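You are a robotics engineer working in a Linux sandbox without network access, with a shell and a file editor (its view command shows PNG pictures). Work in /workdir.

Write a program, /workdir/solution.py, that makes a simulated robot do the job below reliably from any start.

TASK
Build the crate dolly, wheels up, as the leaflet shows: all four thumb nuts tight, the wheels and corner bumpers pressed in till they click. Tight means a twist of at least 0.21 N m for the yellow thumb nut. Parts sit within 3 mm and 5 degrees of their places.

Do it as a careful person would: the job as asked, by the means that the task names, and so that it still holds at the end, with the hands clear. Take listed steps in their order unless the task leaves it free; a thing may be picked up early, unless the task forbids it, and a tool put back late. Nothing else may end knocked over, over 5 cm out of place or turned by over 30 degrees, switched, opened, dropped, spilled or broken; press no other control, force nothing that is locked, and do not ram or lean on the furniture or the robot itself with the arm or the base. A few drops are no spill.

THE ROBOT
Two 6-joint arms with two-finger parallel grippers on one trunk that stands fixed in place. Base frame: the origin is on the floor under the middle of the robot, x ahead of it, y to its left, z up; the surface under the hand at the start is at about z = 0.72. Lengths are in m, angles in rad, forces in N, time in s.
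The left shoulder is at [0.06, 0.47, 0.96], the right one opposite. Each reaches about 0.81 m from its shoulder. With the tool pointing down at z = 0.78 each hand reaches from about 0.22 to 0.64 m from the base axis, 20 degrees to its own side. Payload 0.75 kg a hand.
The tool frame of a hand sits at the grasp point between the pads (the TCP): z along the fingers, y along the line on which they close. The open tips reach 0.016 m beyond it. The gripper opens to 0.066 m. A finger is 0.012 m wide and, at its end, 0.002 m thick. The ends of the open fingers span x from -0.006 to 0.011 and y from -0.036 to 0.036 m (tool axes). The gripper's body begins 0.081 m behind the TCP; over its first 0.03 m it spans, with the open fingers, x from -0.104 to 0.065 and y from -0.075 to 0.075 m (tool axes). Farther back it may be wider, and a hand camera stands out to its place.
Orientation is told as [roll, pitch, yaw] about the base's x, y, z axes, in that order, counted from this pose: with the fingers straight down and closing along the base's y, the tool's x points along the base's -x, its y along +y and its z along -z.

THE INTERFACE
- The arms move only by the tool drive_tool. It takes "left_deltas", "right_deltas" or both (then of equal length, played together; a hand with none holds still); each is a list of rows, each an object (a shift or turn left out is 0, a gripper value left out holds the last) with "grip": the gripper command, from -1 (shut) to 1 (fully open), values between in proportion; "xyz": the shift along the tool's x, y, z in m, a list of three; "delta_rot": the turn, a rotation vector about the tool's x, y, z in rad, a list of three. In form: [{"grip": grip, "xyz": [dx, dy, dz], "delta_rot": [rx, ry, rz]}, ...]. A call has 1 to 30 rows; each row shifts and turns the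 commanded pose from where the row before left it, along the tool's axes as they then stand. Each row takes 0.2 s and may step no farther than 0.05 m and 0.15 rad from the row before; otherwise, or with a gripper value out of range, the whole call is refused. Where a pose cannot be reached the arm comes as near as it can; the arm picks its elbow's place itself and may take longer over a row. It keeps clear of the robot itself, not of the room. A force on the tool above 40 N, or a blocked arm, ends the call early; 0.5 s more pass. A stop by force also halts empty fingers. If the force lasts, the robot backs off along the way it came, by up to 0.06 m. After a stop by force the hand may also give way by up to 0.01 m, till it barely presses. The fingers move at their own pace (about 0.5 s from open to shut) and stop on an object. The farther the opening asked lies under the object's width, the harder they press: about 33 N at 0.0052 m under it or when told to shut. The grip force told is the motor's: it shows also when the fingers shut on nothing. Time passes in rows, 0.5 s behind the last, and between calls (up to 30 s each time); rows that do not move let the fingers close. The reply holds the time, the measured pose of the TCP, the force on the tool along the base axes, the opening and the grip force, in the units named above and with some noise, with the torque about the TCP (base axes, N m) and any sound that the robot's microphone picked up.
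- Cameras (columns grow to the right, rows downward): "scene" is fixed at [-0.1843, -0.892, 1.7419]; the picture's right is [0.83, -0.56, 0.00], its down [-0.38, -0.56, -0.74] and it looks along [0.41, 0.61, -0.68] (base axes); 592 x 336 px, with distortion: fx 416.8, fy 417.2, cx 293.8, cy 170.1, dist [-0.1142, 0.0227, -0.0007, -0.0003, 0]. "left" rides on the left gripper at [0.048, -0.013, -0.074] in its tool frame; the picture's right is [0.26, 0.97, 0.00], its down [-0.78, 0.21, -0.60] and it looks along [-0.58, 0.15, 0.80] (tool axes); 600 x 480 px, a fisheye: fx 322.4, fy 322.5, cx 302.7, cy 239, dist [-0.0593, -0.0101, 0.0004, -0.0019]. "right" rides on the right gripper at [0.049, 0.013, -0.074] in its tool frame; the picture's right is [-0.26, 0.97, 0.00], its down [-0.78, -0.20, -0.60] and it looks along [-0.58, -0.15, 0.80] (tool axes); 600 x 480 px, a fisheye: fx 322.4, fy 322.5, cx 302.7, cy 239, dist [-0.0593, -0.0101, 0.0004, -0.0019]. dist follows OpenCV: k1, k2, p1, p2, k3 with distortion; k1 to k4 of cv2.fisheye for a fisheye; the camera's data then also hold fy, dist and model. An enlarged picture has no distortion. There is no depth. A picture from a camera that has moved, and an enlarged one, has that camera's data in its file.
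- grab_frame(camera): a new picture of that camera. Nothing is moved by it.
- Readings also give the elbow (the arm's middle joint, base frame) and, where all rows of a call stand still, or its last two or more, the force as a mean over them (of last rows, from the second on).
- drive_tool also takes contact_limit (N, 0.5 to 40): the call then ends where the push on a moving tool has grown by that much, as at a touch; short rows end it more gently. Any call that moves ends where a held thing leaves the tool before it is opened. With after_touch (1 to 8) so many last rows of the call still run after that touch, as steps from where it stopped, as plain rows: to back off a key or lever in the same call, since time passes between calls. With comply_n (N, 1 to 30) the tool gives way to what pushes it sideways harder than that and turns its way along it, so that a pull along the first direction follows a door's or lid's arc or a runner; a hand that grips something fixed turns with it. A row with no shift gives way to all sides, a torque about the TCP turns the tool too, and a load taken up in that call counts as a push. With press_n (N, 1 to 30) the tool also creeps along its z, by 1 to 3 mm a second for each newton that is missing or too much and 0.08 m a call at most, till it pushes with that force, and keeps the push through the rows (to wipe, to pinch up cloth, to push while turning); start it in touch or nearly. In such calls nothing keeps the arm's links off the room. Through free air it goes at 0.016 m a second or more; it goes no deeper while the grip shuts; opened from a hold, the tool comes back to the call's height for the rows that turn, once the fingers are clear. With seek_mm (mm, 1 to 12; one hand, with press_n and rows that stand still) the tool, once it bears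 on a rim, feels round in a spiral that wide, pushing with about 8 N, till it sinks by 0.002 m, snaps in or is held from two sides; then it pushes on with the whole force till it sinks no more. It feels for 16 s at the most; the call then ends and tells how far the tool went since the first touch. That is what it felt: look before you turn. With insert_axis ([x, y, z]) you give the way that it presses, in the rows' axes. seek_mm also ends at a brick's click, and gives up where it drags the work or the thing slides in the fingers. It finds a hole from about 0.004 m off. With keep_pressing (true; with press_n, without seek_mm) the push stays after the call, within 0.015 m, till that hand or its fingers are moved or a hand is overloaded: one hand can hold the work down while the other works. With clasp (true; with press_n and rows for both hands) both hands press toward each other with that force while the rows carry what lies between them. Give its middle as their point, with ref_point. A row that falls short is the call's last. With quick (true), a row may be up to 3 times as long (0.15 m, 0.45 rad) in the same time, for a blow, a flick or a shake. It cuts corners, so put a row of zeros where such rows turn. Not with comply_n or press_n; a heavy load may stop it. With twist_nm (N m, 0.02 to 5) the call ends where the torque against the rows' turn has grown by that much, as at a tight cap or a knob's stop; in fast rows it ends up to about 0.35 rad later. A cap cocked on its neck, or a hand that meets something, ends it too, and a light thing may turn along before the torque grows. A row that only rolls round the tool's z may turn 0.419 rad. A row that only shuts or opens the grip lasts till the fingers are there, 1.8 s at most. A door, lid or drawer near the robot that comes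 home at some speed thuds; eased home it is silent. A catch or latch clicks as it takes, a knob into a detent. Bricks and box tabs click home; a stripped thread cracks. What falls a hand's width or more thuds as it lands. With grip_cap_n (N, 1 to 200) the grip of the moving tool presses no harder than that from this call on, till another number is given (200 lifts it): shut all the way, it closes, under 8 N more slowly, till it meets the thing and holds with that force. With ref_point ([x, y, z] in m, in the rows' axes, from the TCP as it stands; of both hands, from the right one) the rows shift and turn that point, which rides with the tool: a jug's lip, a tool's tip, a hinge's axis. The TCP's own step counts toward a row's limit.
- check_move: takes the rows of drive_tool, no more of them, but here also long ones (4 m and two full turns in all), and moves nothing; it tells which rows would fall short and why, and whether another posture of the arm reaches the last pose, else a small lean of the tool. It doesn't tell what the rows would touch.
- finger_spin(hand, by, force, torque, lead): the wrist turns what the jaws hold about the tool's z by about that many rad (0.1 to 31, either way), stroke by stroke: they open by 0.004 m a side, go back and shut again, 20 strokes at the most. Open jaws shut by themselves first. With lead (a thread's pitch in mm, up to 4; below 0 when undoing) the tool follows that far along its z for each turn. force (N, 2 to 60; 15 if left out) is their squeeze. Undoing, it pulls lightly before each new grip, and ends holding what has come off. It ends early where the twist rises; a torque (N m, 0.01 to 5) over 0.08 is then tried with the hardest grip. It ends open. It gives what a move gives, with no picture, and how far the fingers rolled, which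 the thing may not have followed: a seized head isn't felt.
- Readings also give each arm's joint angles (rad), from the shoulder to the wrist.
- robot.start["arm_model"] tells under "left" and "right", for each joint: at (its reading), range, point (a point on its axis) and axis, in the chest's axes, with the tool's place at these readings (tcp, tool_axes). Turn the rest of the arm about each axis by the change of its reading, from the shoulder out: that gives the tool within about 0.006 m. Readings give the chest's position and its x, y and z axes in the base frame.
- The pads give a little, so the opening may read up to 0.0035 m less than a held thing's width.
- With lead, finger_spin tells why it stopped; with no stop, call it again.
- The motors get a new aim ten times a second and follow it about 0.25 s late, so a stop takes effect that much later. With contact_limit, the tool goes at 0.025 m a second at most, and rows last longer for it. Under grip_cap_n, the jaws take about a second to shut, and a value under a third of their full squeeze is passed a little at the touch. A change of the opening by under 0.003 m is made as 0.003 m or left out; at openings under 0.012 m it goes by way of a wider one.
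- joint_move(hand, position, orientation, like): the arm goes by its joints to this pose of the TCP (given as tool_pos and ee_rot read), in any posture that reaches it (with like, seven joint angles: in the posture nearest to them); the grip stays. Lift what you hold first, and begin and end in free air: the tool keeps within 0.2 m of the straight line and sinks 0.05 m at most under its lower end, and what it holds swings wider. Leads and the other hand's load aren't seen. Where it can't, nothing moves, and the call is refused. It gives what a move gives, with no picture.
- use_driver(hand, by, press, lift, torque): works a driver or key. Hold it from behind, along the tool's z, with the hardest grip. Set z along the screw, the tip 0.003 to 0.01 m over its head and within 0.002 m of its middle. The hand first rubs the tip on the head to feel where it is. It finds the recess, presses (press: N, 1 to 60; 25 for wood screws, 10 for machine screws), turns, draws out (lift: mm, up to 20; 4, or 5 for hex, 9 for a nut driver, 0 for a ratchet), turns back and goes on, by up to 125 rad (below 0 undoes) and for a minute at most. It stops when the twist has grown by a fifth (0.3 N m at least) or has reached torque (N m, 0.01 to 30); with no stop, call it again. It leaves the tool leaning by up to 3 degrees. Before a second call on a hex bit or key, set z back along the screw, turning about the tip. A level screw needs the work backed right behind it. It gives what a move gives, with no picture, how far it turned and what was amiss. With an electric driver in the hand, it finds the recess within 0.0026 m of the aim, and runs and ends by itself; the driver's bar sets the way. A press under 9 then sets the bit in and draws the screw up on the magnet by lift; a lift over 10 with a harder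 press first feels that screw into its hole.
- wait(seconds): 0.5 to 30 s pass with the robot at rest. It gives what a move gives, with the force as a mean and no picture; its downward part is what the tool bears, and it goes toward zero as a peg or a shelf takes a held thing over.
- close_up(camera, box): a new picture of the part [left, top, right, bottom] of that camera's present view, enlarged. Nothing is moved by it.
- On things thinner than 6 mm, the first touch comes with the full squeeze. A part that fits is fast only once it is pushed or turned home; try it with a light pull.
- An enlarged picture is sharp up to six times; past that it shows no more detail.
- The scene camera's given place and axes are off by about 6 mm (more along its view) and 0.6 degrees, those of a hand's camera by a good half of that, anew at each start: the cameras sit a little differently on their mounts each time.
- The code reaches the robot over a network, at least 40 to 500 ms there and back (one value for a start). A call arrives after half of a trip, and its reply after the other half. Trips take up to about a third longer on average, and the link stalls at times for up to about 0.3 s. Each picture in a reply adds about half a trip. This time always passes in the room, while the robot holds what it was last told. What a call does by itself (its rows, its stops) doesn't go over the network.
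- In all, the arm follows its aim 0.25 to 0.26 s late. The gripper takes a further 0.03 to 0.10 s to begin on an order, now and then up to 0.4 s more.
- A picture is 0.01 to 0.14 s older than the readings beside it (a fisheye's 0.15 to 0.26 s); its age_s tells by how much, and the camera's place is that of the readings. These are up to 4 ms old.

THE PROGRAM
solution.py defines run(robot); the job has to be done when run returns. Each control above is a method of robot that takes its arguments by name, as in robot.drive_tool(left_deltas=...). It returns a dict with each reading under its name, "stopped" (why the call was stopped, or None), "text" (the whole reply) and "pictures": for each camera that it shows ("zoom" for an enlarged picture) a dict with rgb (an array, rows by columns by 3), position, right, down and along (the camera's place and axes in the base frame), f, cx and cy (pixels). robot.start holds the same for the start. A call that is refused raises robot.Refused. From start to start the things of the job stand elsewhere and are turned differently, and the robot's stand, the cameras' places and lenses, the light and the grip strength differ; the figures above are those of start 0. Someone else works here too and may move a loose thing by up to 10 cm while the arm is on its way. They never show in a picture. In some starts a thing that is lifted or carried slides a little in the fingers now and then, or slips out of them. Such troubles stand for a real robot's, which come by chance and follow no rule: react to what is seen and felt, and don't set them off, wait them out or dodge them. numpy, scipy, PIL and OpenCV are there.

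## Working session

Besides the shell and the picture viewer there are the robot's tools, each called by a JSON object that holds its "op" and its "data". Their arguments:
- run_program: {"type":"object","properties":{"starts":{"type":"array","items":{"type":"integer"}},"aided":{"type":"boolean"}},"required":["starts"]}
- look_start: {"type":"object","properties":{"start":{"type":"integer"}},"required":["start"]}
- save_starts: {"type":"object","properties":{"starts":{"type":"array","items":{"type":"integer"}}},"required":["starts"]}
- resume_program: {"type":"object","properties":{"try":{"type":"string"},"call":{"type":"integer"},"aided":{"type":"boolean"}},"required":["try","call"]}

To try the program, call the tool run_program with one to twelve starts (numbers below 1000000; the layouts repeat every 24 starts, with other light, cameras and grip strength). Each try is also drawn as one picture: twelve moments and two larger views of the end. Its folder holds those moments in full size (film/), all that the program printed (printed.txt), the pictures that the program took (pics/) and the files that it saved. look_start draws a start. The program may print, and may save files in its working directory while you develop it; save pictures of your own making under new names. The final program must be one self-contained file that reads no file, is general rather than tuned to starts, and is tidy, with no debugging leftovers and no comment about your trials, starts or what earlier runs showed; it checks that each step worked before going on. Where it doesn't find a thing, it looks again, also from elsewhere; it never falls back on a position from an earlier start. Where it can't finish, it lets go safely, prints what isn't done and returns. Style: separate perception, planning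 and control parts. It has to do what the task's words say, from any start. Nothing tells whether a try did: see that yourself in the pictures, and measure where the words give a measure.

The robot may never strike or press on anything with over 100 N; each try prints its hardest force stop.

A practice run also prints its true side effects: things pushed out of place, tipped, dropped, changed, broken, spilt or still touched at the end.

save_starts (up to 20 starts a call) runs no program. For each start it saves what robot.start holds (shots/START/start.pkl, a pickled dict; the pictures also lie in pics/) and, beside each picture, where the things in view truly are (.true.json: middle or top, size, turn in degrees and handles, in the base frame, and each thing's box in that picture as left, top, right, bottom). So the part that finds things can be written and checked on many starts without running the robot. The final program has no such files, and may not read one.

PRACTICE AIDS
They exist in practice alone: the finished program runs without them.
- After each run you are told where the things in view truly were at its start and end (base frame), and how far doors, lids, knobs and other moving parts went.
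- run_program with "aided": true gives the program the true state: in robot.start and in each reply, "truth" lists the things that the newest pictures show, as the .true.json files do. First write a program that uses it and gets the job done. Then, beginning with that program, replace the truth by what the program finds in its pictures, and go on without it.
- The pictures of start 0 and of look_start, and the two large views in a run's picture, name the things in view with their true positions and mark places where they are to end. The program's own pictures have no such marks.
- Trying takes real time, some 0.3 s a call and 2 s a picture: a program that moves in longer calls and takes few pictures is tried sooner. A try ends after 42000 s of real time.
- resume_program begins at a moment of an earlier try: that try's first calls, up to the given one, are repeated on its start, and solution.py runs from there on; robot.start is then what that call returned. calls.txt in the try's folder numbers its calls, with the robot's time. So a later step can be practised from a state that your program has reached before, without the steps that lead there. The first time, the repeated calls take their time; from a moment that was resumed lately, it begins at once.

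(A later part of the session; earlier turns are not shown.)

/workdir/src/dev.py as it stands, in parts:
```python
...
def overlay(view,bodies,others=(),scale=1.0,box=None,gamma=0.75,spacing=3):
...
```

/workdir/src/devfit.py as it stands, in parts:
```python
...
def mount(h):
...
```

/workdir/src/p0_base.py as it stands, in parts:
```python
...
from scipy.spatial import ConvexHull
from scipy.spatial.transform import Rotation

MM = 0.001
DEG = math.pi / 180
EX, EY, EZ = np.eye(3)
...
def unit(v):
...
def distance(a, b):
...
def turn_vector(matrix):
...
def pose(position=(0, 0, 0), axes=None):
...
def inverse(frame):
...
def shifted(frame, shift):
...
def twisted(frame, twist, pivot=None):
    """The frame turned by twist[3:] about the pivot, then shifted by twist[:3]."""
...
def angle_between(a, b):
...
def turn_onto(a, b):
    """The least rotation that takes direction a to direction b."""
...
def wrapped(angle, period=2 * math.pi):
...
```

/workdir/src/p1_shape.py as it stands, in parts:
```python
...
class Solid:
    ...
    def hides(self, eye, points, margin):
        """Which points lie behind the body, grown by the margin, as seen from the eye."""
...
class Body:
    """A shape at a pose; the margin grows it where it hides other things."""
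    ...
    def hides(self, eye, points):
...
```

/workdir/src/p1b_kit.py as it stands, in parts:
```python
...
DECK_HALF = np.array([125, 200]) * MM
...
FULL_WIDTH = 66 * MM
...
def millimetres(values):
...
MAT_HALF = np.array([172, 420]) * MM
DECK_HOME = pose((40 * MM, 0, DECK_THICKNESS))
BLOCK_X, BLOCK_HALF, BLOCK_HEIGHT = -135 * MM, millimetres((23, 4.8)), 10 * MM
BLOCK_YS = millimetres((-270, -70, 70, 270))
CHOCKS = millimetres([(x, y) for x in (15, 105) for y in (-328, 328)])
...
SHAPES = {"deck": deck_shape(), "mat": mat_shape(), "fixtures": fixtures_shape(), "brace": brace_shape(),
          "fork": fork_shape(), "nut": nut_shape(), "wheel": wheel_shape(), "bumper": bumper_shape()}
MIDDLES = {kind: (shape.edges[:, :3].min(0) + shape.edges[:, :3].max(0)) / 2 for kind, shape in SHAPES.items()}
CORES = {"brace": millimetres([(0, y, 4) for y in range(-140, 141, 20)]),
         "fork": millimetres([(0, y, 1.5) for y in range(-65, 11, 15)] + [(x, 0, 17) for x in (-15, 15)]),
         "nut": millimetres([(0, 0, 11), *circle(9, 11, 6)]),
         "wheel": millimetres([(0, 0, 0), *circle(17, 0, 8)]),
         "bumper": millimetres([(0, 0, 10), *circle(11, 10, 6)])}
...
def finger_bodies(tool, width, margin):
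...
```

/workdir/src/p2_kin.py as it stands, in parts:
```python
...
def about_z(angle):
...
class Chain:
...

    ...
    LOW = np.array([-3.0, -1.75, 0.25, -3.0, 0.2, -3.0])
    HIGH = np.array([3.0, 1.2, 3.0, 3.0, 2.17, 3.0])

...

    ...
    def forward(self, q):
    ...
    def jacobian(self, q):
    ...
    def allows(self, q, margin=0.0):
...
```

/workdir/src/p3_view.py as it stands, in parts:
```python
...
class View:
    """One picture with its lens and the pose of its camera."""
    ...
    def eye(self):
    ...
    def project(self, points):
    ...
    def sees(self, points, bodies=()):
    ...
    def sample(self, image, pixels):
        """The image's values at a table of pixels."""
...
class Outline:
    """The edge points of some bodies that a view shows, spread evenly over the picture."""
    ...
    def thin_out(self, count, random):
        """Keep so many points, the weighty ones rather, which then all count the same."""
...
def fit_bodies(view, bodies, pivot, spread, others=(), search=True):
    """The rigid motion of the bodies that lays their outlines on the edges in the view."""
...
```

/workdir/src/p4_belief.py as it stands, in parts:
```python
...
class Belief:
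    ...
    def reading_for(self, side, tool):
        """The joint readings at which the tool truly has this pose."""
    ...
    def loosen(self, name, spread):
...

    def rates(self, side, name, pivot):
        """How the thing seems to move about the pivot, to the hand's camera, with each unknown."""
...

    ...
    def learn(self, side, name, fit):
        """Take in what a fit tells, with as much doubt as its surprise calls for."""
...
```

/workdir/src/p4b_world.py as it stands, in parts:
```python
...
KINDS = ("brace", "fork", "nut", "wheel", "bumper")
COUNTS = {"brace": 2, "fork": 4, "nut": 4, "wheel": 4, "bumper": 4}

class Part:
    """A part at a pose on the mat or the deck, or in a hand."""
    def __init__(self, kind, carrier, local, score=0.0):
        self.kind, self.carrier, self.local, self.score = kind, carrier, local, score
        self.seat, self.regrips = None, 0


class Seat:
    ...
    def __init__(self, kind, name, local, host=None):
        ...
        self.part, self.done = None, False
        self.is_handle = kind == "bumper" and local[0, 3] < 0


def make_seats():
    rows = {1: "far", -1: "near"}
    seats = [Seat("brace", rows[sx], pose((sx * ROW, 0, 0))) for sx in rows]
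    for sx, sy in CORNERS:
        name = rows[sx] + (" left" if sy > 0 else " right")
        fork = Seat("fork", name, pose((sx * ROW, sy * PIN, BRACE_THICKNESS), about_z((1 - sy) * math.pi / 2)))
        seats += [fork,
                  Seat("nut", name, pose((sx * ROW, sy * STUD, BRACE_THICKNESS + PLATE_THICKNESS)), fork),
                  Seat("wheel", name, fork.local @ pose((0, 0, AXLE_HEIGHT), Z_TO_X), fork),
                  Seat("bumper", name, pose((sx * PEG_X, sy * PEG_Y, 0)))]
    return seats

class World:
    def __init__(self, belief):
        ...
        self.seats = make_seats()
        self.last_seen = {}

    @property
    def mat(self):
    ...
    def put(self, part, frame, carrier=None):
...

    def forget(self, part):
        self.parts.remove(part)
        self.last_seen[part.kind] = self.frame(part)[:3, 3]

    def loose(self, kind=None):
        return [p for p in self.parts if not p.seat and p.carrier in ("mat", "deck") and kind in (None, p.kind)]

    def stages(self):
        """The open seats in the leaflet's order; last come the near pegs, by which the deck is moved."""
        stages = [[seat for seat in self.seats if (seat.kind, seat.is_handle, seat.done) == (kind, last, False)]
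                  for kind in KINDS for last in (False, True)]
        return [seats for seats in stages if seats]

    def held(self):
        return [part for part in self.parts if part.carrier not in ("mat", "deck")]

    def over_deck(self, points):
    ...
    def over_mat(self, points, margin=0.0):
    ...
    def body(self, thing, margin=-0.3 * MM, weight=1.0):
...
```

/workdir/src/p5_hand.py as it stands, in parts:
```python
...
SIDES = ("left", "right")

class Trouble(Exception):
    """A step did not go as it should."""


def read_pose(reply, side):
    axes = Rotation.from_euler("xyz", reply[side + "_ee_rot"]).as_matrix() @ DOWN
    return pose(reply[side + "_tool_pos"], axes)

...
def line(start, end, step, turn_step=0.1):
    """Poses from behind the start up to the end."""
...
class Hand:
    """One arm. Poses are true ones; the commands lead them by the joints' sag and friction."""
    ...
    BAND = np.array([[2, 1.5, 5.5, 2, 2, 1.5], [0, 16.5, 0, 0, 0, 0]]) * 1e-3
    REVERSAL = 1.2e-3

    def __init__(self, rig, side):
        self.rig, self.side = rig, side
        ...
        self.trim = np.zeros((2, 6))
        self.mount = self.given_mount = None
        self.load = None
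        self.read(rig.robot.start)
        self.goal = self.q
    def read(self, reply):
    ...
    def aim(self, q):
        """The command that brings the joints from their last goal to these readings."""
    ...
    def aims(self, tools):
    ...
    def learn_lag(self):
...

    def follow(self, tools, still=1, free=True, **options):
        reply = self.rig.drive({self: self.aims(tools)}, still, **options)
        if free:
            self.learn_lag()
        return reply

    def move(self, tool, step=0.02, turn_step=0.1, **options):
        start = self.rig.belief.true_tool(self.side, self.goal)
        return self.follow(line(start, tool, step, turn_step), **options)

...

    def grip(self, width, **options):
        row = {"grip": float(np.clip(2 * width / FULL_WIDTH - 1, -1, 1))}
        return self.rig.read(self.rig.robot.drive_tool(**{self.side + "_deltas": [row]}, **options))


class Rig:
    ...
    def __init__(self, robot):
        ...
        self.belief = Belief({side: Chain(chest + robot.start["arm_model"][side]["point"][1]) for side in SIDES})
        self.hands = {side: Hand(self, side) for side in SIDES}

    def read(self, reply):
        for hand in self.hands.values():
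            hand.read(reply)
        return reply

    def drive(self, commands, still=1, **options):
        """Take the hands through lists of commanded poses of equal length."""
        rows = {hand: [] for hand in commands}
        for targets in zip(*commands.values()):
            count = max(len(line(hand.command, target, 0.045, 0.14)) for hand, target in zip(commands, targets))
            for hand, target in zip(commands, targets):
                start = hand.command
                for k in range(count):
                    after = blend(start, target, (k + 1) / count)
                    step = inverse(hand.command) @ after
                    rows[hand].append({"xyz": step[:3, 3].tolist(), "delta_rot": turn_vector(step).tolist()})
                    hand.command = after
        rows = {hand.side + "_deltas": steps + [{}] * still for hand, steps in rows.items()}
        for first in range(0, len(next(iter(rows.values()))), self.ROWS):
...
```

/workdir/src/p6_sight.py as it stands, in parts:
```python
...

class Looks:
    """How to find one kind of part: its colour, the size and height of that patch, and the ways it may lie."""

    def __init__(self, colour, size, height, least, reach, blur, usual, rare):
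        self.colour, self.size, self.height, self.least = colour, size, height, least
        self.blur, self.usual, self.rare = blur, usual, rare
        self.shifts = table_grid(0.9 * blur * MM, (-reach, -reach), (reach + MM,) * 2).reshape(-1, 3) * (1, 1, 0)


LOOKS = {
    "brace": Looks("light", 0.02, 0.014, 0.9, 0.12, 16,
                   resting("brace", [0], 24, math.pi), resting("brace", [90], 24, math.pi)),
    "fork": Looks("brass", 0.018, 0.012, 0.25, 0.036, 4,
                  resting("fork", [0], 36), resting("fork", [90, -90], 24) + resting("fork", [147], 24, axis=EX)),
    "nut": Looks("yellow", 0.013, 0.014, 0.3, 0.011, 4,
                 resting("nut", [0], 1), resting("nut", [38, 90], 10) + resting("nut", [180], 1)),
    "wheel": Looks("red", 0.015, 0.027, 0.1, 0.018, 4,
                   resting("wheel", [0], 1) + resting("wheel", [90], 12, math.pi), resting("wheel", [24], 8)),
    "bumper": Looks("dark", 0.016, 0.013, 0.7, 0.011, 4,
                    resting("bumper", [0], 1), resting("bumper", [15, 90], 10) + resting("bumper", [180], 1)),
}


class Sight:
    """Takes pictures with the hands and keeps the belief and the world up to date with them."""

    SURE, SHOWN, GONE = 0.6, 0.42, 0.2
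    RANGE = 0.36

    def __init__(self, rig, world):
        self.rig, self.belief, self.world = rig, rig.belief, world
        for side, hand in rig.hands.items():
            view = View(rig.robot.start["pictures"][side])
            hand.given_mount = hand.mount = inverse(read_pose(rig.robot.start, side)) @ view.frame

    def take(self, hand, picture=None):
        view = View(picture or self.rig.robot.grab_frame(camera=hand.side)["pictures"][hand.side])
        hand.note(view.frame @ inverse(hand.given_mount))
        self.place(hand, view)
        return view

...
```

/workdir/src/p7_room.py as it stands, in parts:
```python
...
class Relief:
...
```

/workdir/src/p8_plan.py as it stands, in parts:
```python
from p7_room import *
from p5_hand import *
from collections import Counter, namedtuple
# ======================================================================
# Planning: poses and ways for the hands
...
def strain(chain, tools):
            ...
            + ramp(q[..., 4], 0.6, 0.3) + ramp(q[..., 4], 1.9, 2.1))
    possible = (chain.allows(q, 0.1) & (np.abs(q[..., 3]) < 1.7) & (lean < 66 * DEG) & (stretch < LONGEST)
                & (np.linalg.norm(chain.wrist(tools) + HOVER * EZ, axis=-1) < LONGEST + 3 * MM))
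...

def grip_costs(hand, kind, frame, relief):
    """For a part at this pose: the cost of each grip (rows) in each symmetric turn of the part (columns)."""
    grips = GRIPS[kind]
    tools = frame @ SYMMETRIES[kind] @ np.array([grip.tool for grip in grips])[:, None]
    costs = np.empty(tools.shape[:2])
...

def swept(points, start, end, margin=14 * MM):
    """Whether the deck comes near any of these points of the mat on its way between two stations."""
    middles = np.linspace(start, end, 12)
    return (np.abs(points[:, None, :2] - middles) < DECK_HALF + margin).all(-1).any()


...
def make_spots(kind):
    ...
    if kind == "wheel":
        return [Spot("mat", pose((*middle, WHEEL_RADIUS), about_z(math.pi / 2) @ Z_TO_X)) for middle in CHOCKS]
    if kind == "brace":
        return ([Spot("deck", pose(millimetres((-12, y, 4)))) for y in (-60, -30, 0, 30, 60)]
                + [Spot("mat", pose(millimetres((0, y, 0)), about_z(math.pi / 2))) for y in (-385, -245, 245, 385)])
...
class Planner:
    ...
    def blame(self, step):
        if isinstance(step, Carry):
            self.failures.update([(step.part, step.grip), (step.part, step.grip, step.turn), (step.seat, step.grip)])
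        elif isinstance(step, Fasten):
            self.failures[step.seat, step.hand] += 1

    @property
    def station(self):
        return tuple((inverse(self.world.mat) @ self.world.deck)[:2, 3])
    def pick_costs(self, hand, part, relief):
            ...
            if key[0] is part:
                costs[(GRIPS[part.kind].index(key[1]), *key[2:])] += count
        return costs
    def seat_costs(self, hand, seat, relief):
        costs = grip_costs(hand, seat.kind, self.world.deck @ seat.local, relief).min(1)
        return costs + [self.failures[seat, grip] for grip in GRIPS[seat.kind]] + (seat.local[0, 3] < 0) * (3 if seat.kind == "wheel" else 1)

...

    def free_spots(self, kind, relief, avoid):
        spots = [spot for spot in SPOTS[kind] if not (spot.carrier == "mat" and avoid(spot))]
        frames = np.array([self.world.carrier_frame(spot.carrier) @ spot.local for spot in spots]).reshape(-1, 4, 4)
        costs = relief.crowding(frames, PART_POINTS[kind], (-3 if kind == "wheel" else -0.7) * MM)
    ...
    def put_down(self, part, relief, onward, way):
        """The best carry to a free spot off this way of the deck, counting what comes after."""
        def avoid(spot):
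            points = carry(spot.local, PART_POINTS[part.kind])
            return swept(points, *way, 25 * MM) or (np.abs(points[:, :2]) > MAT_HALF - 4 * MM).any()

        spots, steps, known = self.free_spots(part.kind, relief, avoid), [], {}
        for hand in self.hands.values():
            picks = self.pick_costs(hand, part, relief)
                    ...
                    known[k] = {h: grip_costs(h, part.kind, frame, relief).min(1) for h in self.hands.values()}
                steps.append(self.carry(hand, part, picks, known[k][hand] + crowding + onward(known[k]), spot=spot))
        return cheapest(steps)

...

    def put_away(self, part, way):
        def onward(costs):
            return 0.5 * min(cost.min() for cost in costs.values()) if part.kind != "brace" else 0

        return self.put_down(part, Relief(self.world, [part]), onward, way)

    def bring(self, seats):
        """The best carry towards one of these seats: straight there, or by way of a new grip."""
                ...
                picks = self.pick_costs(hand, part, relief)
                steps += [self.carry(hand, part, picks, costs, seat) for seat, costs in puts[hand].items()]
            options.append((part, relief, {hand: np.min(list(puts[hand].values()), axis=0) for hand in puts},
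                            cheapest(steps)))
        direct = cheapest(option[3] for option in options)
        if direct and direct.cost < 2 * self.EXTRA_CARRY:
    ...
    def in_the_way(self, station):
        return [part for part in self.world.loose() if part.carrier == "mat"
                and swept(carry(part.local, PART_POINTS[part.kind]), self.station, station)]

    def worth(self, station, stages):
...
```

```bash
cd /workdir && python3 - <<'E'
p='/workdir/src/p8_plan.py'; s=open(p).read()
s=s.replace("possible = (chain.allows(q, 0.1) &","possible = (chain.allows(q, 0.06) &")
s=s.replace('''        return [Spot("mat", pose((*middle, WHEEL_RADIUS), about_z(math.pi / 2) @ Z_TO_X)) for middle in CHOCKS]
''','''        return ([Spot("mat", pose((*middle, WHEEL_RADIUS), about_z(math.pi / 2) @ Z_TO_X)) for middle in CHOCKS]
                + [Spot("deck", pose((-14 * MM, y * MM, WHEEL_RADIUS), Z_TO_X)) for y in (-60, -20, 20, 60)])
''')
s=s.replace('''                steps += [self.carry(hand, part, picks, costs, seat) for seat, costs in puts[hand].items()]
''','''                steps += [self.carry(hand, part, picks, costs + self.robbery(part, seat), seat)
                          for seat, costs in puts[hand].items()]
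''')
s=s.replace('''    def bring(self, seats):''','''    def robbery(self, part, seat):
        """The cost of taking a part across the deck from a side that needs it."""
        side = np.sign(part.local[1, 3])
        needed = sum(other.kind == part.kind and not other.part and other.local[1, 3] * side > 0
                     for other in self.world.seats)
        spare = sum(other.local[1, 3] * side > 0 for other in self.world.loose(part.kind)) - needed
        return 1.5 * self.EXTRA_CARRY * (part.carrier == "mat" and seat.local[1, 3] * side < 0 and spare < 1)

    def bring(self, seats):''')
s=s.replace('''            options.append((part, relief, {hand: np.min(list(puts[hand].values()), axis=0) for hand in puts},
                            cheapest(steps)))
''','''            onward = {hand: np.min([costs + self.robbery(part, seat) for seat, costs in puts[hand].items()], axis=0)
                      for hand in puts}
            options.append((part, relief, onward, cheapest(steps)))
''')
open(p,'w').write(s)
p='/workdir/src/p2_kin.py'; s=open(p).read()
s=s.replace("HIGH = np.array([3.0, 1.2, 3.0, 3.0, 2.17, 3.0])","HIGH = np.array([3.0, 1.22, 3.0, 3.0, 2.17, 3.0])")
open(p,'w').write(s)
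E
export OPENBLAS_NUM_THREADS=1; cd tmp; (python3 t_plan.py 1 2 3 4 5 6 5:18 > o1.txt & python3 t_plan.py 7 8 9 10 11 10:19 0:13 > o2.txt; wait); cat o1.txt o2.txt
```

```text
1 (0, -0.05) 7s n32 top861 [2, 4, 4, 4, 4] Rbr:n0/0 Rbr:f24/24 Rfo:fr0/0 Lfo:nl0/0 Rfo:nr1/0 Lfo:fl24/24 Rnu:fr5/8 fr0 Lnu:nl7/8 fr0 Rnu:nr9/8 fr0 <<-50,55>> Lnu:fl12/11 fl1 Rwh:fr1/1 fr1 Lwh:fl45/44!9 fl1 Rwh:nr49/39!10 fr1 Lwh:nl35/54!10 fl1 Lbu:fl1/1 fl1 Rbu:fr4/1 fr1 <<40,0>> Rbu:nr8/0 fr0 Lbu:nl6/12 fl0
2 (0, 0) 6s n32 top863 [2, 3, 4, 4, 4] Rbr:n0/0 Rbr:f31/31 Rfo:fr0/0 Lfo:fl16/16 Lfo:nl1/0 MISSING fork Lnu:nl1/0 fl0 Rnu:nr1/0 fr0 <<-50,22>> Lnu:fl1/1 fl1 Rnu:fr8/7 fr1 Lwh:fl0/1 fl1 Rwh:fr1/1 fr1 Rwh:nr1/1 fr1 Lwh:nl45/44!10 fl1 Rbu:fr0/1 fr1 Lbu:fl1/1 fl1 <<40,0>> Lbu:nl10/12 fl0 Rbu:nr13/12 fr0
3 (0.05, 0.05) 7s n33 top864 [2, 4, 4, 4, 4] Lbr:n8/8 Rbr:@d-12,-6024/24 <<-94,-22>> Rbr:f16/16 Rfo:fr0/2 Lfo:fl1/2 Lfo:nl1/2 Rfo:nr8/8 Rnu:fr1/2 fr2 Lnu:fl1/2 fl2 Lnu:nl4/2 fl2 Rnu:nr15/44 fr2 Rwh:fr0/2 fr5 Rwh:nr25/28 fr5 Lwh:fl45/43!7 fl5 Lwh:nl45/43!9 fl5 Lbu:fl0/2 fl5 Rbu:fr1/2 fr5 <<40,0>> Lbu:nl1/0 fl0 Rbu:nr5/8 fr0
4 (0, 0.05) 7s n32 top850 [2, 4, 4, 4, 4] Lbr:n0/0 Lbr:f31/31 Lfo:fl8/8 Rfo:fr16/16 Rfo:nr1/0 Lfo:nl1/0 Rnu:nr2/0 fr0 Lnu:nl12/12 fl0 <<-50,-11>> Rnu:fr1/1 fr1 Lnu:fl7/11 fl1 Rwh:fr24/29 fr1 Lwh:fl44/44!7 fl1 Rwh:nr39/49!10 fr1 Lwh:nl49/39!10 fl1 Lbu:fl0/1 fl1 Rbu:fr4/1 fr1 <<40,0>> Rbu:nr9/8 fr0 Lbu:nl10/12 fl0
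5 (0.1, 0.05) 8s n28 top861 [2, 4, 3, 4, 5] Lbr:n24/24 STUCK brace['far'][array([-135., -172.,   10.])] Lfo:nl0/0 Rfo:nr8/8 STUCK fork['far left', 'far right'][array([  72., -258.,    1.]), array([ 72., 258.,   0.])] Lnu:nl7/8 fl0 STUCK nut['far left', 'far right', 'near right'][array([ -43., -333.,   -0.]), array([-154.,  467.,   -6.])] Rwh:nr1/0 fr6 Lwh:fl45/45!8 fl30 Rwh:@m15,-32815/0!9 Rwh:fr35/35 fr36 Lwh:nl40/50!10 fl0 Lbu:fl38/38!9 fl36 Rbu:fr20/38!8 Rbr:@m0,-3850/0 <<-50,0>> fr17 <<40,0>> Lbu:nl0/0 fl0 Rbu:nr1/0 fr0
6 (0.05, -0.1) 7s n33 top866 [2, 4, 4, 4, 4] Rbr:n0/0 Rbr:f24/24 Rfo:fr8/8 Lfo:nl16/16 Rfo:nr13/12 <<-94,-11>> Lfo:fl24/24 Rnu:fr0/2 fr2 Rnu:nr1/2 fr2 Lnu:nl12/10 fr2 Rnu:fl29/30 fr2 Rwh:fr0/2 fr2 Lwh:fl15/15 fr11 Lwh:nl40/48!9 fr2 Rwh:@m105,-32835/55!13 Rwh:nr0/2 fr2 Rbu:fr0/2 fr2 Lbu:fl14/16 fl17 <<40,0>> Lbu:nl0/0 fl0 Rbu:nr8/8 fr0
5 (0.1, 0.1) 7s n34 top868 [2, 4, 3, 4, 5] Lbr:n16/16 Rfo:@m-100,-3850/0 Lbr:@d-12,3031/31 <<-135,-44>> Lbr:f16/16 Rfo:fr0/0 Lfo:fl0/0 Lfo:nl8/8 Rfo:nr16/16 Lnu:fl7/8 fl0 Rnu:fr8/8 fr0 Lnu:nl8/8 fl0 MISSING nut Rwh:fr1/0 fr0 Lwh:fl45/45!9 fl0 <<-50,0>> Rwh:nr15/1 fr1 Lwh:nl45/44!10 fl1 Lbu:fl12/11 fl5 Rbu:fr4/23 fr23 <<40,0>> Rbu:nr1/0 fr0 Lbu:nl12/12 fl0
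7 (0.05, 0.05) 8s n35 top864 [2, 4, 4, 4, 4] Lbr:n8/8 Lnu:@m-20,3853/0 Lnu:@m60,2754/8 Rbr:@d-12,-6024/24 <<-94,0>> Lbr:f16/16 Rfo:fr0/2 Lfo:fl0/2 Rfo:nr0/2 Lfo:nl8/8 Lnu:fl0/2 fl2 Rnu:fr6/6 fr2 Lnu:nl0/2 fl2 Rnu:nr1/2 fr2 Lwh:fl0/2 fl5 Rwh:fr0/2 fr5 Rwh:nr45/43!10 fr2 Lwh:nl39/48!10 fl5 Lbu:fl0/2 fl5 Rbu:fr1/8 fr5 <<40,0>> Rbu:nr11/12 fr0 Lbu:nl9/12 fl0
8 (0.05, -0.05) 10s n37 top863 [2, 4, 4, 4, 4] Rbr:n0/0 Lfo:@m-140,3851/0 Rbr:@d-12,3024/24 Rfo:@m-60,-3850/0 Rfo:@m-60,-2750/0 <<-94,-33>> Rbr:f2/2 Rfo:fr0/2 Rfo:nr0/2 Lfo:nl0/2 Lfo:@m-20,27524/24!6 Lfo:fl16/16 Rnu:fr1/2 fr2 Lnu:nl7/6 fr2 Lnu:fl24/23 fr2 Rnu:nr12/30 fr2 Rwh:fr1/2 fr5 Lwh:fl45/43!8 fl11 Lwh:nl40/48!9 fl2 Rwh:nr51/38!11 fr5 Rbu:fr1/2 fr2 Lbu:fl10/12 fl11 <<40,0>> Lbu:nl0/0 fl0 Rbu:nr7/8 fr0
9 (0, 0) 7s n32 top866 [2, 4, 4, 4, 4] Rbr:n0/0 Rbr:f31/31 Rfo:fr8/8 Lfo:fl16/16 Lfo:nl0/0 Rfo:nr1/0 Rnu:nr1/0 fr0 Lnu:nl8/8 fl0 <<-72,0>> Rnu:fr1/1 fr1 Lnu:fl12/11 fl1 Rwh:fr0/1 fr5 Rwh:nr1/1 fr1 Lwh:fl44/44!7 fl5 Lwh:nl45/44!10 fl1 Lbu:fl2/1 fl5 Rbu:fr1/1 fr1 <<40,0>> Lbu:nl5/0 fl0 Rbu:nr12/12 fr0
10 (0.1, -0.1) 7s n34 top866 [2, 4, 5, 4, 4] Rbr:n0/0 Rbr:@d-12,-3016/16 <<-135,-11>> Rbr:f0/0 Rfo:fr0/0 Lfo:nl0/0 Rfo:nr12/12 Lfo:fl24/24 Lnu:nl9/12 fr0 Rnu:fr1/0 fr0 Lnu:fl31/31 fr0 Rnu:nr34/38 fr0 Rwh:fr1/0 fr0 Lwh:fl30/15 fr12 <<-50,22>> Rwh:nr15/1 fr1 Lwh:nl45/44!9 fl5 Rbu:fr3/8 fr1 Lbu:fl30/30 fl29 <<40,0>> Rbu:nr8/8 fr0 Lbu:nl8/8 fl6
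11 (0, 0) 7s n32 top863 [2, 4, 4, 4, 4] Rbr:n0/0 Rbr:f31/31 Rfo:fr8/8 Lfo:fl16/16 Lfo:nl0/0 Rfo:nr1/0 Rnu:nr6/0 fr0 Lnu:nl12/12 fl0 <<-50,22>> Rnu:fr7/7 fr1 Lnu:fl12/11 fl1 Lwh:fl0/1 fl1 Rwh:fr0/1 fr1 Rwh:nr45/44!10 fr1 Lwh:nl40/49!10 fl1 Lbu:fl0/1 fl1 Rbu:fr1/1 fr1 <<40,0>> Rbu:nr1/0 fr0 Lbu:nl4/12 fl0
10 (0.1, -0.05) 8s n36 top868 [2, 4, 5, 4, 4] Rbr:n8/8 Lfo:@m-20,38516/16 Rbr:@d-12,-3031/31 Lwh:@m15,32845/45!9 <<-135,55>> Rbr:f16/16 Lfo:fl0/0 Rfo:fr0/0 Lfo:nl0/0 Rfo:nr12/12 Lnu:fl5/8 fl0 Lnu:nl1/0 fl0 Rnu:fr1/0 fr0 Rnu:nr26/31 fr0 Lwh:fl0/0 fl0 Rwh:fr1/0 fr0 <<-50,11>> Rwh:nr15/1 fr1 Lwh:nl15/1 fl1 Rbu:fr2/11 fr5 Lbu:fl24/23 fl23 <<40,0>> Rbu:nr8/8 fr0 Lbu:nl11/12 fl0
0 (0, -0.1) 7s n33 top862 [2, 4, 4, 4, 4] Rbr:f8/8 Rbr:n0/0 Rfo:fr0/0 Rfo:nr0/0 Lfo:nl7/8 Rnu:@m-20,-2750/0 <<-94,22>> Lfo:fl8/8 Rnu:fr0/2 fr2 Rnu:fl8/6 fr2 Lnu:nl1/2 fl2 Rnu:nr14/11 fr2 Rwh:fr0/2 fr2 Lwh:fl41/48!8 fl5 Lwh:nl41/48!10 fl2 Rwh:nr44/43!10 fr5 Lbu:fl0/2 fl5 Rbu:fr7/8 fr2 <<40,0>> Lbu:nl2/0 fl0 Rbu:nr15/24 fr0
```

```bash
cd /workdir && python3 - <<'E'
p='/workdir/src/p8_plan.py'; s=open(p).read()
s=s.replace('''def swept(points, start, end, margin=14 * MM):
    """Whether the deck comes near any of these points of the mat on its way between two stations."""
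    middles = np.linspace(start, end, 12)
    return (np.abs(points[:, None, :2] - middles) < DECK_HALF + margin).all(-1).any()
''','''def swept(points, start, end, margin, extent=(-DECK_HALF, DECK_HALF)):
    """Whether the deck comes near any of these points of the mat on its way between two stations."""
    offsets = points[:, None, :2] - np.linspace(start, end, 12)
    return ((offsets > extent[0] - margin) & (offsets < extent[1] + margin)).all(-1).any()
''')
s=s.replace('''        return [part for part in self.world.loose() if part.carrier == "mat"
                and swept(carry(part.local, PART_POINTS[part.kind]), self.station, station)]
''','''        points = {part: carry(part.local, PART_POINTS[part.kind]) for part in self.world.loose()}
        riding = np.vstack([-DECK_HALF, DECK_HALF, *(points[part][:, :2] for part in points if part.carrier == "deck")])
        return [part for part in points if part.carrier == "mat"
                and swept(points[part], self.station, station, 14 * MM, (riding.min(0), riding.max(0)))]
''')
s=s.replace('''[Spot("deck", pose(millimetres((-12, y, 4)))) for y in (-60, -30, 0, 30, 60)]''','''[Spot("deck", pose(millimetres((-12, y, 4)))) for y in (-90, -65, -40, 0, 40, 65, 90)]''')
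s=s.replace('''            return 0.5 * min(cost.min() for cost in costs.values()) if part.kind != "brace" else 0
''','''            return 0.5 * min(cost.min() for cost in costs.values()) if part.kind != "brace" else 0
''')
s=s.replace('''                steps.append(self.carry(hand, part, picks, known[k][hand] + crowding + onward(known[k]), spot=spot))
''','''                steps.append(self.carry(hand, part, picks, known[k][hand] + crowding + onward(known[k]), spot=spot))
''')
s=s.replace('''            self.failures.update([(step.part, step.grip), (step.part, step.grip, step.turn), (step.seat, step.grip)])
''','''            row = GRIPS[step.part.kind].index(step.grip)
            self.failures.update([(step.part, row), (step.part, row, step.turn), (step.seat, row)])
''')
s=s.replace('''            self.failures[step.seat, step.hand] += 1
''','''            self.failures[step.seat, step.hand] += 1
        else:
            self.failures[step.station,] += 1
''')
s=s.replace("costs[(GRIPS[part.kind].index(key[1]), *key[2:])] += count","costs[key[1:]] += count")
s=s.replace("[self.failures[seat, grip] for grip in GRIPS[seat.kind]]","[self.failures[seat, row] for row in range(len(costs))]")
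s=s.replace('''def grip_costs(hand, kind, frame, relief):''','''def grip_costs(hand, kind, frame, relief, grips=None):''').replace("    grips = GRIPS[kind]\n    tools = frame @","    grips = grips or GRIPS[kind]\n    tools = frame @")
s=s.replace('''    def free_spots(self, kind, relief, avoid):
        spots = [spot for spot in SPOTS[kind] if not (spot.carrier == "mat" and avoid(spot))]
''','''    def free_spots(self, kind, relief, way):
        """The spots with room for such a part, off this way of the deck."""
        def on_mat(points):
            return (np.abs(points[:, :2]) < MAT_HALF - 4 * MM).all() and not swept(points, *way, 25 * MM)

        spots = [spot for spot in SPOTS[kind] if spot.carrier == "deck" or on_mat(carry(spot.local, PART_POINTS[kind]))]
''')
s=s.replace('''        """The best carry to a free spot off this way of the deck, counting what comes after."""
        def avoid(spot):
            points = carry(spot.local, PART_POINTS[part.kind])
            return swept(points, *way, 25 * MM) or (np.abs(points[:, :2]) > MAT_HALF - 4 * MM).any()

        spots, steps, known = self.free_spots(part.kind, relief, avoid), [], {}
''','''        """The best carry to a free spot, counting what comes after."""
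        spots, steps, known = self.free_spots(part.kind, relief, way), [], {}
''')
s=s.replace('''    def put_away(self, part, way):''','''    def spot_for_load(self, hand):
        """The nearest spot at which the hand can put down what it holds, as it holds it; or None."""
        relief, part = Relief(self.world), hand.load
        grips = [Grip(inverse(part.local), hand.width)]
        steps = [Carry(grip_costs(hand, part.kind, frame, relief, grips).min() + crowding
                       + 5 * distance(frame[:3, 3], hand.tool[:3, 3]), hand, part, grips[0], 0, None, spot)
                 for spot, frame, crowding in self.free_spots(part.kind, relief, (self.station,) * 2)]
        return cheapest(steps)

    def put_away(self, part, way):''')
open(p,'w').write(s)

p='/workdir/src/p5_hand.py'; s=open(p).read()
s=s.replace('''class Trouble(Exception):
    """A step did not go as it should."""
''','''class Trouble(Exception):
    """A step did not go as it should."""


class Stopped(Trouble):
    """The robot ended a move by itself."""
''')
s=s.replace('''    REVERSAL = 1.2e-3
''','''    REVERSAL = 1.2e-3
    STIFFNESS = np.array([43, 265, 227, 10.4, 37, 10.4]) * 1.5
''')
s=s.replace('''        self.mount = self.given_mount = None
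        self.load = None
''','''        self.mount = self.given_mount = None
        self.load, self.parked = None, False
''')
s=s.replace('''    def follow(self, tools, still=1, free=True, **options):
        reply = self.rig.drive({self: self.aims(tools)}, still, **options)
        if free:
            self.learn_lag()
        return reply
''','''    def restart(self):
        """The robot has made the measured pose its command."""
        self.command, self.goal, self.way = self.chain.forward(self.q), self.q, np.zeros(6)

    def follow(self, tools, still=1, free=True, **options):
        self.rig.drive({self: self.aims(tools)}, still, **options)
        if free:
            self.learn_lag()

    def push(self, tool, force, point):
        """Hold the tool at this pose, with the joints wound up to press with this force at a point of it."""
        q = self.reading_for(tool)
        torques = self.chain.jacobian(q).T @ np.r_[force, np.cross(tool[:3, :3] @ point, force)]
        self.rig.drive({self: [self.aim(q + torques / self.STIFFNESS)]})

    def seek(self, way):
        """Let the robot feel for the hole that the load has missed."""
        try:
            self.rig.drive({self: []}, 3, press_n=8, seek_mm=3, insert_axis=(way @ self.tool[:3, :3]).tolist())
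        except Stopped:
            self.check_load()
        else:
            self.jump(self.q)

    def check_load(self):
        if self.load and (self.squeeze < 8 or self.width < self.load.width - 5 * MM):
            raise Trouble(f"the {self.load.kind} has left the hand")
''')
s=s.replace('''    def grip(self, width, **options):
        row = {"grip": float(np.clip(2 * width / FULL_WIDTH - 1, -1, 1))}
        return self.rig.read(self.rig.robot.drive_tool(**{self.side + "_deltas": [row]}, **options))
''','''    def grip(self, width):
        self.rig.grip([self], width)
''')
s=s.replace('''        self.hands = {side: Hand(self, side) for side in SIDES}

    def read(self, reply):
        for hand in self.hands.values():
            hand.read(reply)
        return reply
''','''        self.hands = {side: Hand(self, side) for side in SIDES}
        self.clicks = 0

    def read(self, reply):
        for hand in self.hands.values():
            hand.read(reply)
        self.clicks += any(sound in str(reply.get("heard")) for sound in ("snap", "click"))

    def send(self, rows, **options):
        reply = self.robot.drive_tool(**{hand.side + "_deltas": steps for hand, steps in rows.items()}, **options)
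        self.read(reply)
        if reply["stopped"]:
            for hand in rows:
                hand.restart()
            raise Stopped(reply["stopped"])

    def grip(self, hands, width):
        self.send({hand: [{"grip": float(np.clip(2 * width / FULL_WIDTH - 1, -1, 1))}] for hand in hands})
''')
a=s.index('        rows = {hand.side + "_deltas": steps + [{}] * still')
s=s[:a]+'''        rows = {hand: steps + [{}] * still for hand, steps in rows.items()}
        for first in range(0, len(next(iter(rows.values()))), self.ROWS):
            self.send({hand: steps[first:first + self.ROWS] for hand, steps in rows.items()}, **options)
'''
s=s.replace("        return self.follow(line(start, tool, step, turn_step), **options)","        self.follow(line(start, tool, step, turn_step), **options)")
open(p,'w').write(s)

p='/workdir/src/p4b_world.py'; s=open(p).read()
s=s.replace("        self.seat, self.regrips = None, 0\n","        self.seat, self.width, self.regrips = None, 0.0, 0\n")
s=s.replace('''    def forget(self, part):
        self.parts.remove(part)
        self.last_seen[part.kind] = self.frame(part)[:3, 3]
''','''    def forget(self, part):
        self.unseat(part)
        self.parts.remove(part)
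        self.last_seen[part.kind] = self.frame(part)[:3, 3]

    def seat(self, part, seat, rise=0.0):
        part.carrier, part.local = "deck", shifted(seat.local, rise * EZ)
        part.seat, seat.part, seat.done = seat, part, seat.kind in ("brace", "fork")

    def unseat(self, part):
        if part.seat:
            part.seat.part, part.seat.done, part.seat = None, False, None

    def missing(self, kind):
        return COUNTS[kind] - sum(part.kind == kind for part in self.parts)
''')
s=s.replace('''        self.is_handle = kind == "bumper" and local[0, 3] < 0
''','''        self.is_handle = kind == "bumper" and local[0, 3] < 0

    def misfit(self, local):
        """How far a part at this pose on the deck is from the seat: sideways, upwards, and in angle."""
        shift, axes = local[:3, 3] - self.local[:3, 3], self.local[:3, :3].T @ local[:3, :3]
        lean, yaw = math.acos(min(1, abs(axes[2, 2]) if self.kind == "wheel" else axes[2, 2])), math.atan2(axes[1, 0], axes[0, 0])
        yaw = {"brace": wrapped(yaw, math.pi), "fork": yaw}.get(self.kind, 0)
        return math.hypot(*shift[:2]), shift[2], math.hypot(lean, yaw)

    def holds(self, local):
        """Whether a part at this pose is on the seat, if not yet fastened."""
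        aside, rise, angle = self.misfit(local)
        return aside < 3 * MM and -3 * MM < rise < UNFASTENED[self.kind] + 2.5 * MM and angle < 0.12
''')
s=s.replace('''COUNTS = {''','''UNFASTENED = {"brace": 0.0, "fork": 0.0, "nut": 7.5 * MM, "wheel": 1 * MM, "bumper": 1 * MM}
COUNTS = {''')
open(p,'w').write(s)
E
python3 - <<'E'
p='/workdir/src/p6_sight.py'; s=open(p).read()
a=s.index('class Looks:')
s=s[:a]+'''class Looks:
    """How to find one kind of part: its colour, the size and height of that patch, and the ways it may lie."""

    def __init__(self, colour, size, height, least, reach, blur, shown, level, leaning, fallen):
        self.colour, self.size, self.height, self.least = colour, size, height, least
        self.blur, self.shown = blur, shown
        self.level, self.leaning, self.fallen = level, leaning, fallen
        self.shifts = table_grid(0.9 * blur * MM, (-reach, -reach), (reach + MM,) * 2).reshape(-1, 3) * (1, 1, 0)


LOOKS = {
    "brace": Looks("light", 0.02, 0.014, 0.9, 0.12, 16, 0.45, resting("brace", [0], 24, math.pi), [],
                   resting("brace", [90], 24, math.pi)),
    "fork": Looks("brass", 0.018, 0.012, 0.25, 0.036, 4, 0.38, resting("fork", [0], 36), [],
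                  resting("fork", [90, -90], 24) + resting("fork", [147], 24, axis=EX)),
    "nut": Looks("yellow", 0.013, 0.014, 0.3, 0.011, 4, 0.45, resting("nut", [0], 1), resting("nut", [36], 12),
                 resting("nut", [90], 10) + resting("nut", [180], 1)),
    "wheel": Looks("red", 0.015, 0.027, 0.1, 0.018, 4, 0.45,
                   resting("wheel", [0], 1) + resting("wheel", [90], 12, math.pi), resting("wheel", [30], 10), []),
    "bumper": Looks("dark", 0.016, 0.013, 0.7, 0.011, 4, 0.6, resting("bumper", [0], 1), resting("bumper", [15], 8),
                    resting("bumper", [90], 10) + resting("bumper", [180], 1)),
}


def spreads(along, up, lean, yaw):
    return np.array([along * MM, along * MM, up * MM, lean, lean, yaw])


class Sight:
    """Takes pictures with the hands and keeps the belief and the world up to date with them."""

    SHOWN, GONE = 0.36, 0.2
    RANGE = 0.36

    def __init__(self, rig, world):
        self.rig, self.belief, self.world = rig, rig.belief, world
        self.calibrated = set()
        for side, hand in rig.hands.items():
            view = View(rig.robot.start["pictures"][side])
            hand.given_mount = hand.mount = inverse(read_pose(rig.robot.start, side)) @ view.frame

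    def take(self, hand, picture=None):
        view = View(picture or self.rig.robot.grab_frame(camera=hand.side)["pictures"][hand.side])
        hand.note(view.frame @ inverse(hand.given_mount))
        self.place(hand, view)
        return view

    def place(self, hand, view):
        tool = hand.tool
        view.frame, view.hand = tool @ hand.mount, hand
        view.blockers = finger_bodies(tool, hand.load.width if hand.load else hand.width, 2.5 * MM)

    def calibrate(self, view):
        """Find how the camera sits on its mount from where it shows the fingers."""
        hand = view.hand
        view.frame, view.blockers = hand.mount, []
        fit = fit_bodies(view, finger_bodies(np.eye(4), hand.width, -0.3 * MM), hand.mount[:3, 3],
                         spreads(3, 3, 0.004, 0.004))
        note("calibrate", hand.side, fit.support, fit.twist * 1000)  #D
        if fit.support > self.SHOWN:
            hand.mount = inverse(fit.motion) @ hand.mount
            self.calibrated.add(hand.side)
        self.place(hand, view)

    def anchor(self, view, name, doubt=3):
        """Fit the mat or the deck, and learn from it where it and the hand are."""
        seated = [part for part in self.world.parts if part.seat] if name == "deck" else []
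        bodies = [self.world.body(name), *(self.world.body(part, weight=0.4) for part in seated)]
        others = self.world.bodies(2.5 * MM, without=(name, *seated))
        hand, pivot = view.hand, view.hand.tool[:3, 3]
        fit = fit_bodies(view, bodies, pivot, np.linalg.cholesky(self.belief.spread(hand.side, name, pivot, doubt)), others)
        if fit.count < 40 or fit.support < self.SHOWN:
            note("  anchor", name, "FAILED", fit.support, fit.count) if fit.count >= 40 else None  #D
            return False
        used = self.belief.learn(hand.side, name, fit)  #D
        #R self.belief.learn(hand.side, name, fit)
        note("  anchor", name, fit.support, fit.count, fit.twist * 1000, "doubt %d" % used if used else "")  #D
        self.place(hand, view)
        return True

    def look(self, hand):
        view = self.take(hand)
        if hand.side not in self.calibrated and not hand.load:
            self.calibrate(view)
        view.shows_deck, view.shows_mat = self.anchor(view, "deck"), self.anchor(view, "mat")
        return view

    def look_at_deck(self, hand):
        """A look that must find the deck, even if it has been pushed a little."""
        view = self.look(hand)
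        if not view.shows_deck:
            self.belief.loosen("deck", spreads(4, 1, 0.01, 0.03))
            if not self.anchor(view, "deck", doubt=8):
                self.world.deck_found = False
                raise Trouble("the deck is not where it was")
        return view

    def refit(self, view, part, spread, frame=None):
        """The part's pose near the given or the known one, and the share of its outline that bears it out."""
        frame = self.world.frame(part) if frame is None else frame
        fit = fit_bodies(view, [Body(SHAPES[part.kind], frame)], carry(frame, MIDDLES[part.kind]), spread,
                         self.world.bodies(without=(part,)))
        note("  refit", part.kind, fit.support, fit.count, fit.twist * 1000)  #D
        show(view, part.kind, [Body(SHAPES[part.kind], fit.motion @ frame)], self.world.bodies(without=(part,)))  #D
        return fit.motion @ frame, fit.support * (fit.count > 15)

    def on_level_ground(self, kind, frame):
        points = carry(frame, PART_POINTS[kind])
        return np.ptp(self.world.ground(points)) < 1 * MM and not self.world.over_deck(points).any()

    def levelled(self, kind, frame):
        """The pose, put right if the part lies almost level on level ground."""
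        for way in (EZ, -EZ, unit(frame[:3, 2] * (1, 1, 0)))[:3 if kind == "wheel" else 1]:
            if angle_between(frame[:3, 2], way) < 0.1:
                frame = twisted(frame, np.r_[0, 0, 0, turn_vector(turn_onto(frame[:3, 2], way))], carry(frame, MIDDLES[kind]))
        return frame

    def locate(self, view, part, within):
        """Refit a loose part that the hand is to take; False if it is not there."""
        frame = self.world.frame(part)
        if self.on_level_ground(part.kind, frame) or part.kind == "brace":
            spread = spreads(within, 0.4 * within + 0.5, 0.01, 0.015 * within)
            frame, support = self.refit(view, part, spread, self.levelled(part.kind, frame))
        else:
            frame, support = self.refit(view, part, spreads(within, 0.5 * within + 0.5, 0.03 * within, 0.015 * within))
        if support < 0.8 * self.SHOWN:
            return False
        self.world.put(part, frame)
        return True

    def locate_load(self, view, within):
        """Refit the part in the hand, which can only have slid or swung between the pads."""
        hand, part = view.hand, view.hand.load
        axes = hand.tool[:3, :3]
        spread = np.zeros((6, 6))
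        spread[:3, :3] = axes * np.array([within, 0.6, within]) * MM
        spread[3:, 3:] = axes * np.array([0.015, 0.025 * within, 0.012])
        spread[:3, 3:] = np.cross(spread[3:, 3:].T, carry(self.world.frame(part), MIDDLES[part.kind]) - hand.tool[:3, 3]).T
        frame, support = self.refit(view, part, spread)
        if support > self.GONE:
            self.world.put(part, frame, hand.side)
        return support > self.GONE

    def share_seen(self, view, kind, frame, others):
        """How much of a part at this pose nothing hides."""
        return view.sees(carry(frame, SHAPES[kind].outline(carry(inverse(frame), view.eye))[0][::5]), others).mean()

    def patches(self, view, kind):
        """Places on the table that stand out in the colour of this kind of part."""
        looks, cell = LOOKS[kind], 4 * MM
        grid = table_grid(cell, np.maximum(TABLE_LOW, view.eye[:2] - 0.36), np.minimum(TABLE_HIGH, view.eye[:2] + 0.36))
        if min(grid.shape[:2]) < 3:
            return []
        grid[..., 2] = self.world.ground(grid) + looks.height
        seen = view.sees(grid.reshape(-1, 3)).reshape(grid.shape[:2]).astype(np.float32)
        colour = view.sample(view.colour(looks.colour), view.project(grid))
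        inner, outer = (cv2.GaussianBlur(colour * seen, (0, 0), size) / (cv2.GaussianBlur(seen, (0, 0), size) + 1e-3)
                        for size in (0.5 * looks.size / cell, 1.8 * looks.size / cell))
        contrast = (inner - outer) * seen
        peaks = (contrast > looks.least) & (contrast >= cv2.dilate(contrast, np.ones((9, 9), np.uint8)))
        peaks &= carry(inverse(self.world.mat), grid)[..., 0] < MAT_HALF[0] + 0.075
        return grid[peaks][np.argsort(-contrast[peaks])]

    def best_pose(self, view, kind, point, rests, others):
        """The best fit of a part that lies near the point in one of these ways."""
        looks, trials = LOOKS[kind], []
        ground = np.r_[point[:2], self.world.ground(point)]
        for rest in rests:
            frame = shifted(rest, ground)
            outline = Outline(view, [Body(SHAPES[kind], frame)], spacing=5.0)
            if len(outline) > 10:
                outline.thin_out(70, np.random.default_rng(0))
                shifts = view.project(outline.points[:, None] + looks.shifts) - outline.pixels[:, None]
                scores = outline.scores(shifts.astype(np.float32), looks.blur)
                trials.append((scores.max(), shifted(frame, looks.shifts[scores.argmax()])))
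        best = (0.0, None)
        for _, frame in sorted(trials, key=lambda trial: -trial[0])[:3]:
            rise, lean = (1.5, 0.03) if self.on_level_ground(kind, frame) else (4, 0.12)
            fit = fit_bodies(view, [Body(SHAPES[kind], frame)], carry(frame, MIDDLES[kind]),
                             spreads(0.8 * looks.blur, rise, lean, 0.1), others, search=kind == "brace")
            score = fit.support * min(1, 1.3 * self.share_seen(view, kind, fit.motion @ frame, others))
            best = max(best, (score, fit.motion @ frame), key=lambda item: item[0])
        return best

    def identify(self, view, kind, point, without, thorough):
        """The score and the pose of a part of this kind near the point."""
        looks = LOOKS[kind]
        others = [body for body in self.world.bodies(without=without) if distance(body.frame[:2, 3], point[:2]) < 0.3]
        best = self.best_pose(view, kind, point, looks.level, others)
        at_edge = self.world.over_mat(point, 0.03) and not self.world.over_mat(point, -0.03)
        for rests, wanted, handicap in ((looks.leaning, at_edge or thorough, 0.03), (looks.fallen, thorough, 0.07)):
            if wanted and 0.1 < best[0] < looks.shown + 0.25:
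                score, frame = self.best_pose(view, kind, point, rests, others)
                best = max(best, (score - handicap, frame), key=lambda item: item[0])
        return best

    def recheck(self, view, part):
        """Refit a loose part that should be in plain view, and forget it if it is not there."""
        frame = self.world.frame(part)
        if distance(frame[:3, 3], view.eye) > 0.8 * self.RANGE or not (view.shows_deck or view.shows_mat):
            return
        share = self.share_seen(view, part.kind, frame, self.world.bodies(without=(part,)))
        if share > 0.75:
            frame, support = self.refit(view, part, spreads(4, 1.5, 0.02, 0.04))
            if support < self.GONE:
                note("FORGET", part.kind, frame[:3, 3] * 1000)  #D
                self.world.forget(part)
            elif support * share > 0.85 * part.score:
                self.world.put(part, frame)
                part.score = max(part.score, support * share)

    def admit(self, kind, score, frame):
        """Add a part that was found, unless a surer one is in that place or there are enough surer ones."""
        world, new = self.world, Body(SHAPES[kind], frame)
        rivals = [part for part in world.parts if part.carrier in ("mat", "deck") and min(
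            new.distance(carry(world.frame(part), CORES[part.kind])).min(),
            world.body(part).distance(carry(frame, CORES[kind])).min()) < 0]
        if any(part.seat or part.score - LOOKS[part.kind].shown > score - LOOKS[kind].shown for part in rivals):
            return
        part = Part(kind, "mat", frame, score)
        world.put(part, frame)
        world.parts = [other for other in world.parts if other not in rivals] + [part]
        note("ADMIT", kind, score, frame[:3, 3] * 1000, "tilt %.0f" % (angle_between(frame[:3, 2], EZ) / DEG))  #D
        for seat in world.seats:
            if part.carrier == "deck" and seat.kind == kind and not seat.part and seat.holds(part.local):
                world.seat(part, seat, max(0, seat.misfit(part.local)[1]) * (kind == "nut"))

    def scan(self, view, kinds=KINDS[1:], thorough=False):
        """Bring the list of loose parts up to date with a view."""
        for part in self.world.loose():
            self.recheck(view, part)
        for kind in kinds:
            for point in self.patches(view, kind):
                unsure = [part for part in self.world.loose() if part.score < LOOKS[part.kind].shown + 0.12]
                known = self.world.bodies(5 * MM, without=(*unsure, "deck"))
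                if kind == "bumper":
                    known.append(Body(SHAPES["fixtures"], self.world.mat, 8 * MM))
                if distance(point, view.eye) < self.RANGE and view.sees(point[None], known)[0]:
                    score, frame = self.identify(view, kind, point, unsure, thorough)
                    if score > LOOKS[kind].shown and frame[0, 3] > TABLE_LOW[0] + 0.01:
                        self.admit(kind, score, frame)

    def place_deck_and_mat(self, pictures):
        """A first guess from the start's pictures: the deck on the mat, and the braces on their blocks."""
        views = [self.take(hand, pictures[side]) for side, hand in self.rig.hands.items()]
        deck = find_deck([*views, View(pictures["scene"])])[1]
        self.belief.place("deck", deck, spreads(15, 0.3, 0.001, 0.04))
        self.belief.place("mat", deck @ inverse(DECK_HOME), spreads(3, 0.3, 0.0005, 0.005))
        self.belief.tie("mat", "deck", (1, 1, 0, 0, 0, 1))
        for side in (1, -1):
            self.world.parts.append(Part("brace", "mat", pose((BLOCK_X, side * BRACE_HOME, BLOCK_HEIGHT)), 0.6))
'''
s=s.replace("from p5_hand import *\n","from p5_hand import *\nfrom p7_room import PART_POINTS\n")
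open(p,'w').write(s)
p='/workdir/src/p4_belief.py'; s=open(p).read()
s=s.replace('''    def rates(self''','''    def tie(self, name, leader, shares):
        """Make a thing's pose as unsure as that of another, and wrong in the same way."""
        own, other = self.slots[name], self.slots[leader]
        common = np.diag(shares) @ self.covariance[other, other]
        self.covariance[own, own] += common
        self.covariance[own, other] = self.covariance[other, own] = common

    def rates(self''',1)
open(p,'w').write(s)
p='/workdir/src/p1b_kit.py'; s=open(p).read()
s=s.replace("BLOCK_YS = millimetres((-270, -70, 70, 270))","BLOCK_YS, BRACE_HOME = millimetres((-270, -70, 70, 270)), 172 * MM")
open(p,'w').write(s)
p='/workdir/src/p4b_world.py'; s=open(p).read()
s=s.replace("        self.last_seen = {}\n","        self.last_seen = {}\n        self.deck_found = True\n")
open(p,'w').write(s)
p='/workdir/src/p0_base.py'; s=open(p).read()
s=s.replace("from scipy.spatial.transform import Rotation\n","from scipy.spatial.transform import Rotation\nfrom devlog import note, show  #D\n")
open(p,'w').write(s)
E
cat > src/devlog.py <<'E'
"""development logging"""
import numpy as np, time
np.set_printoptions(precision=1,suppress=True,linewidth=220)
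class S: f=None; robot=None; n=0; pictures=False; last=None
def note(*a):
    if S.f is None: return
    a=['%.2f'%x if isinstance(x,(float,np.floating)) else x for x in a]
    print(getattr(S.robot,'_n',''),*a,file=S.f,flush=True)
def show(view,tag,bodies,others=()):
    if not S.pictures: return
    import cv2
    from dev import overlay
    S.n+=1; cv2.imwrite('o%04d_%s%d.jpg'%(getattr(S.robot,'_n',0),tag,S.n%10),overlay(view,bodies,others),[cv2.IMWRITE_JPEG_QUALITY,80])
E
```

```text
(no output)
```

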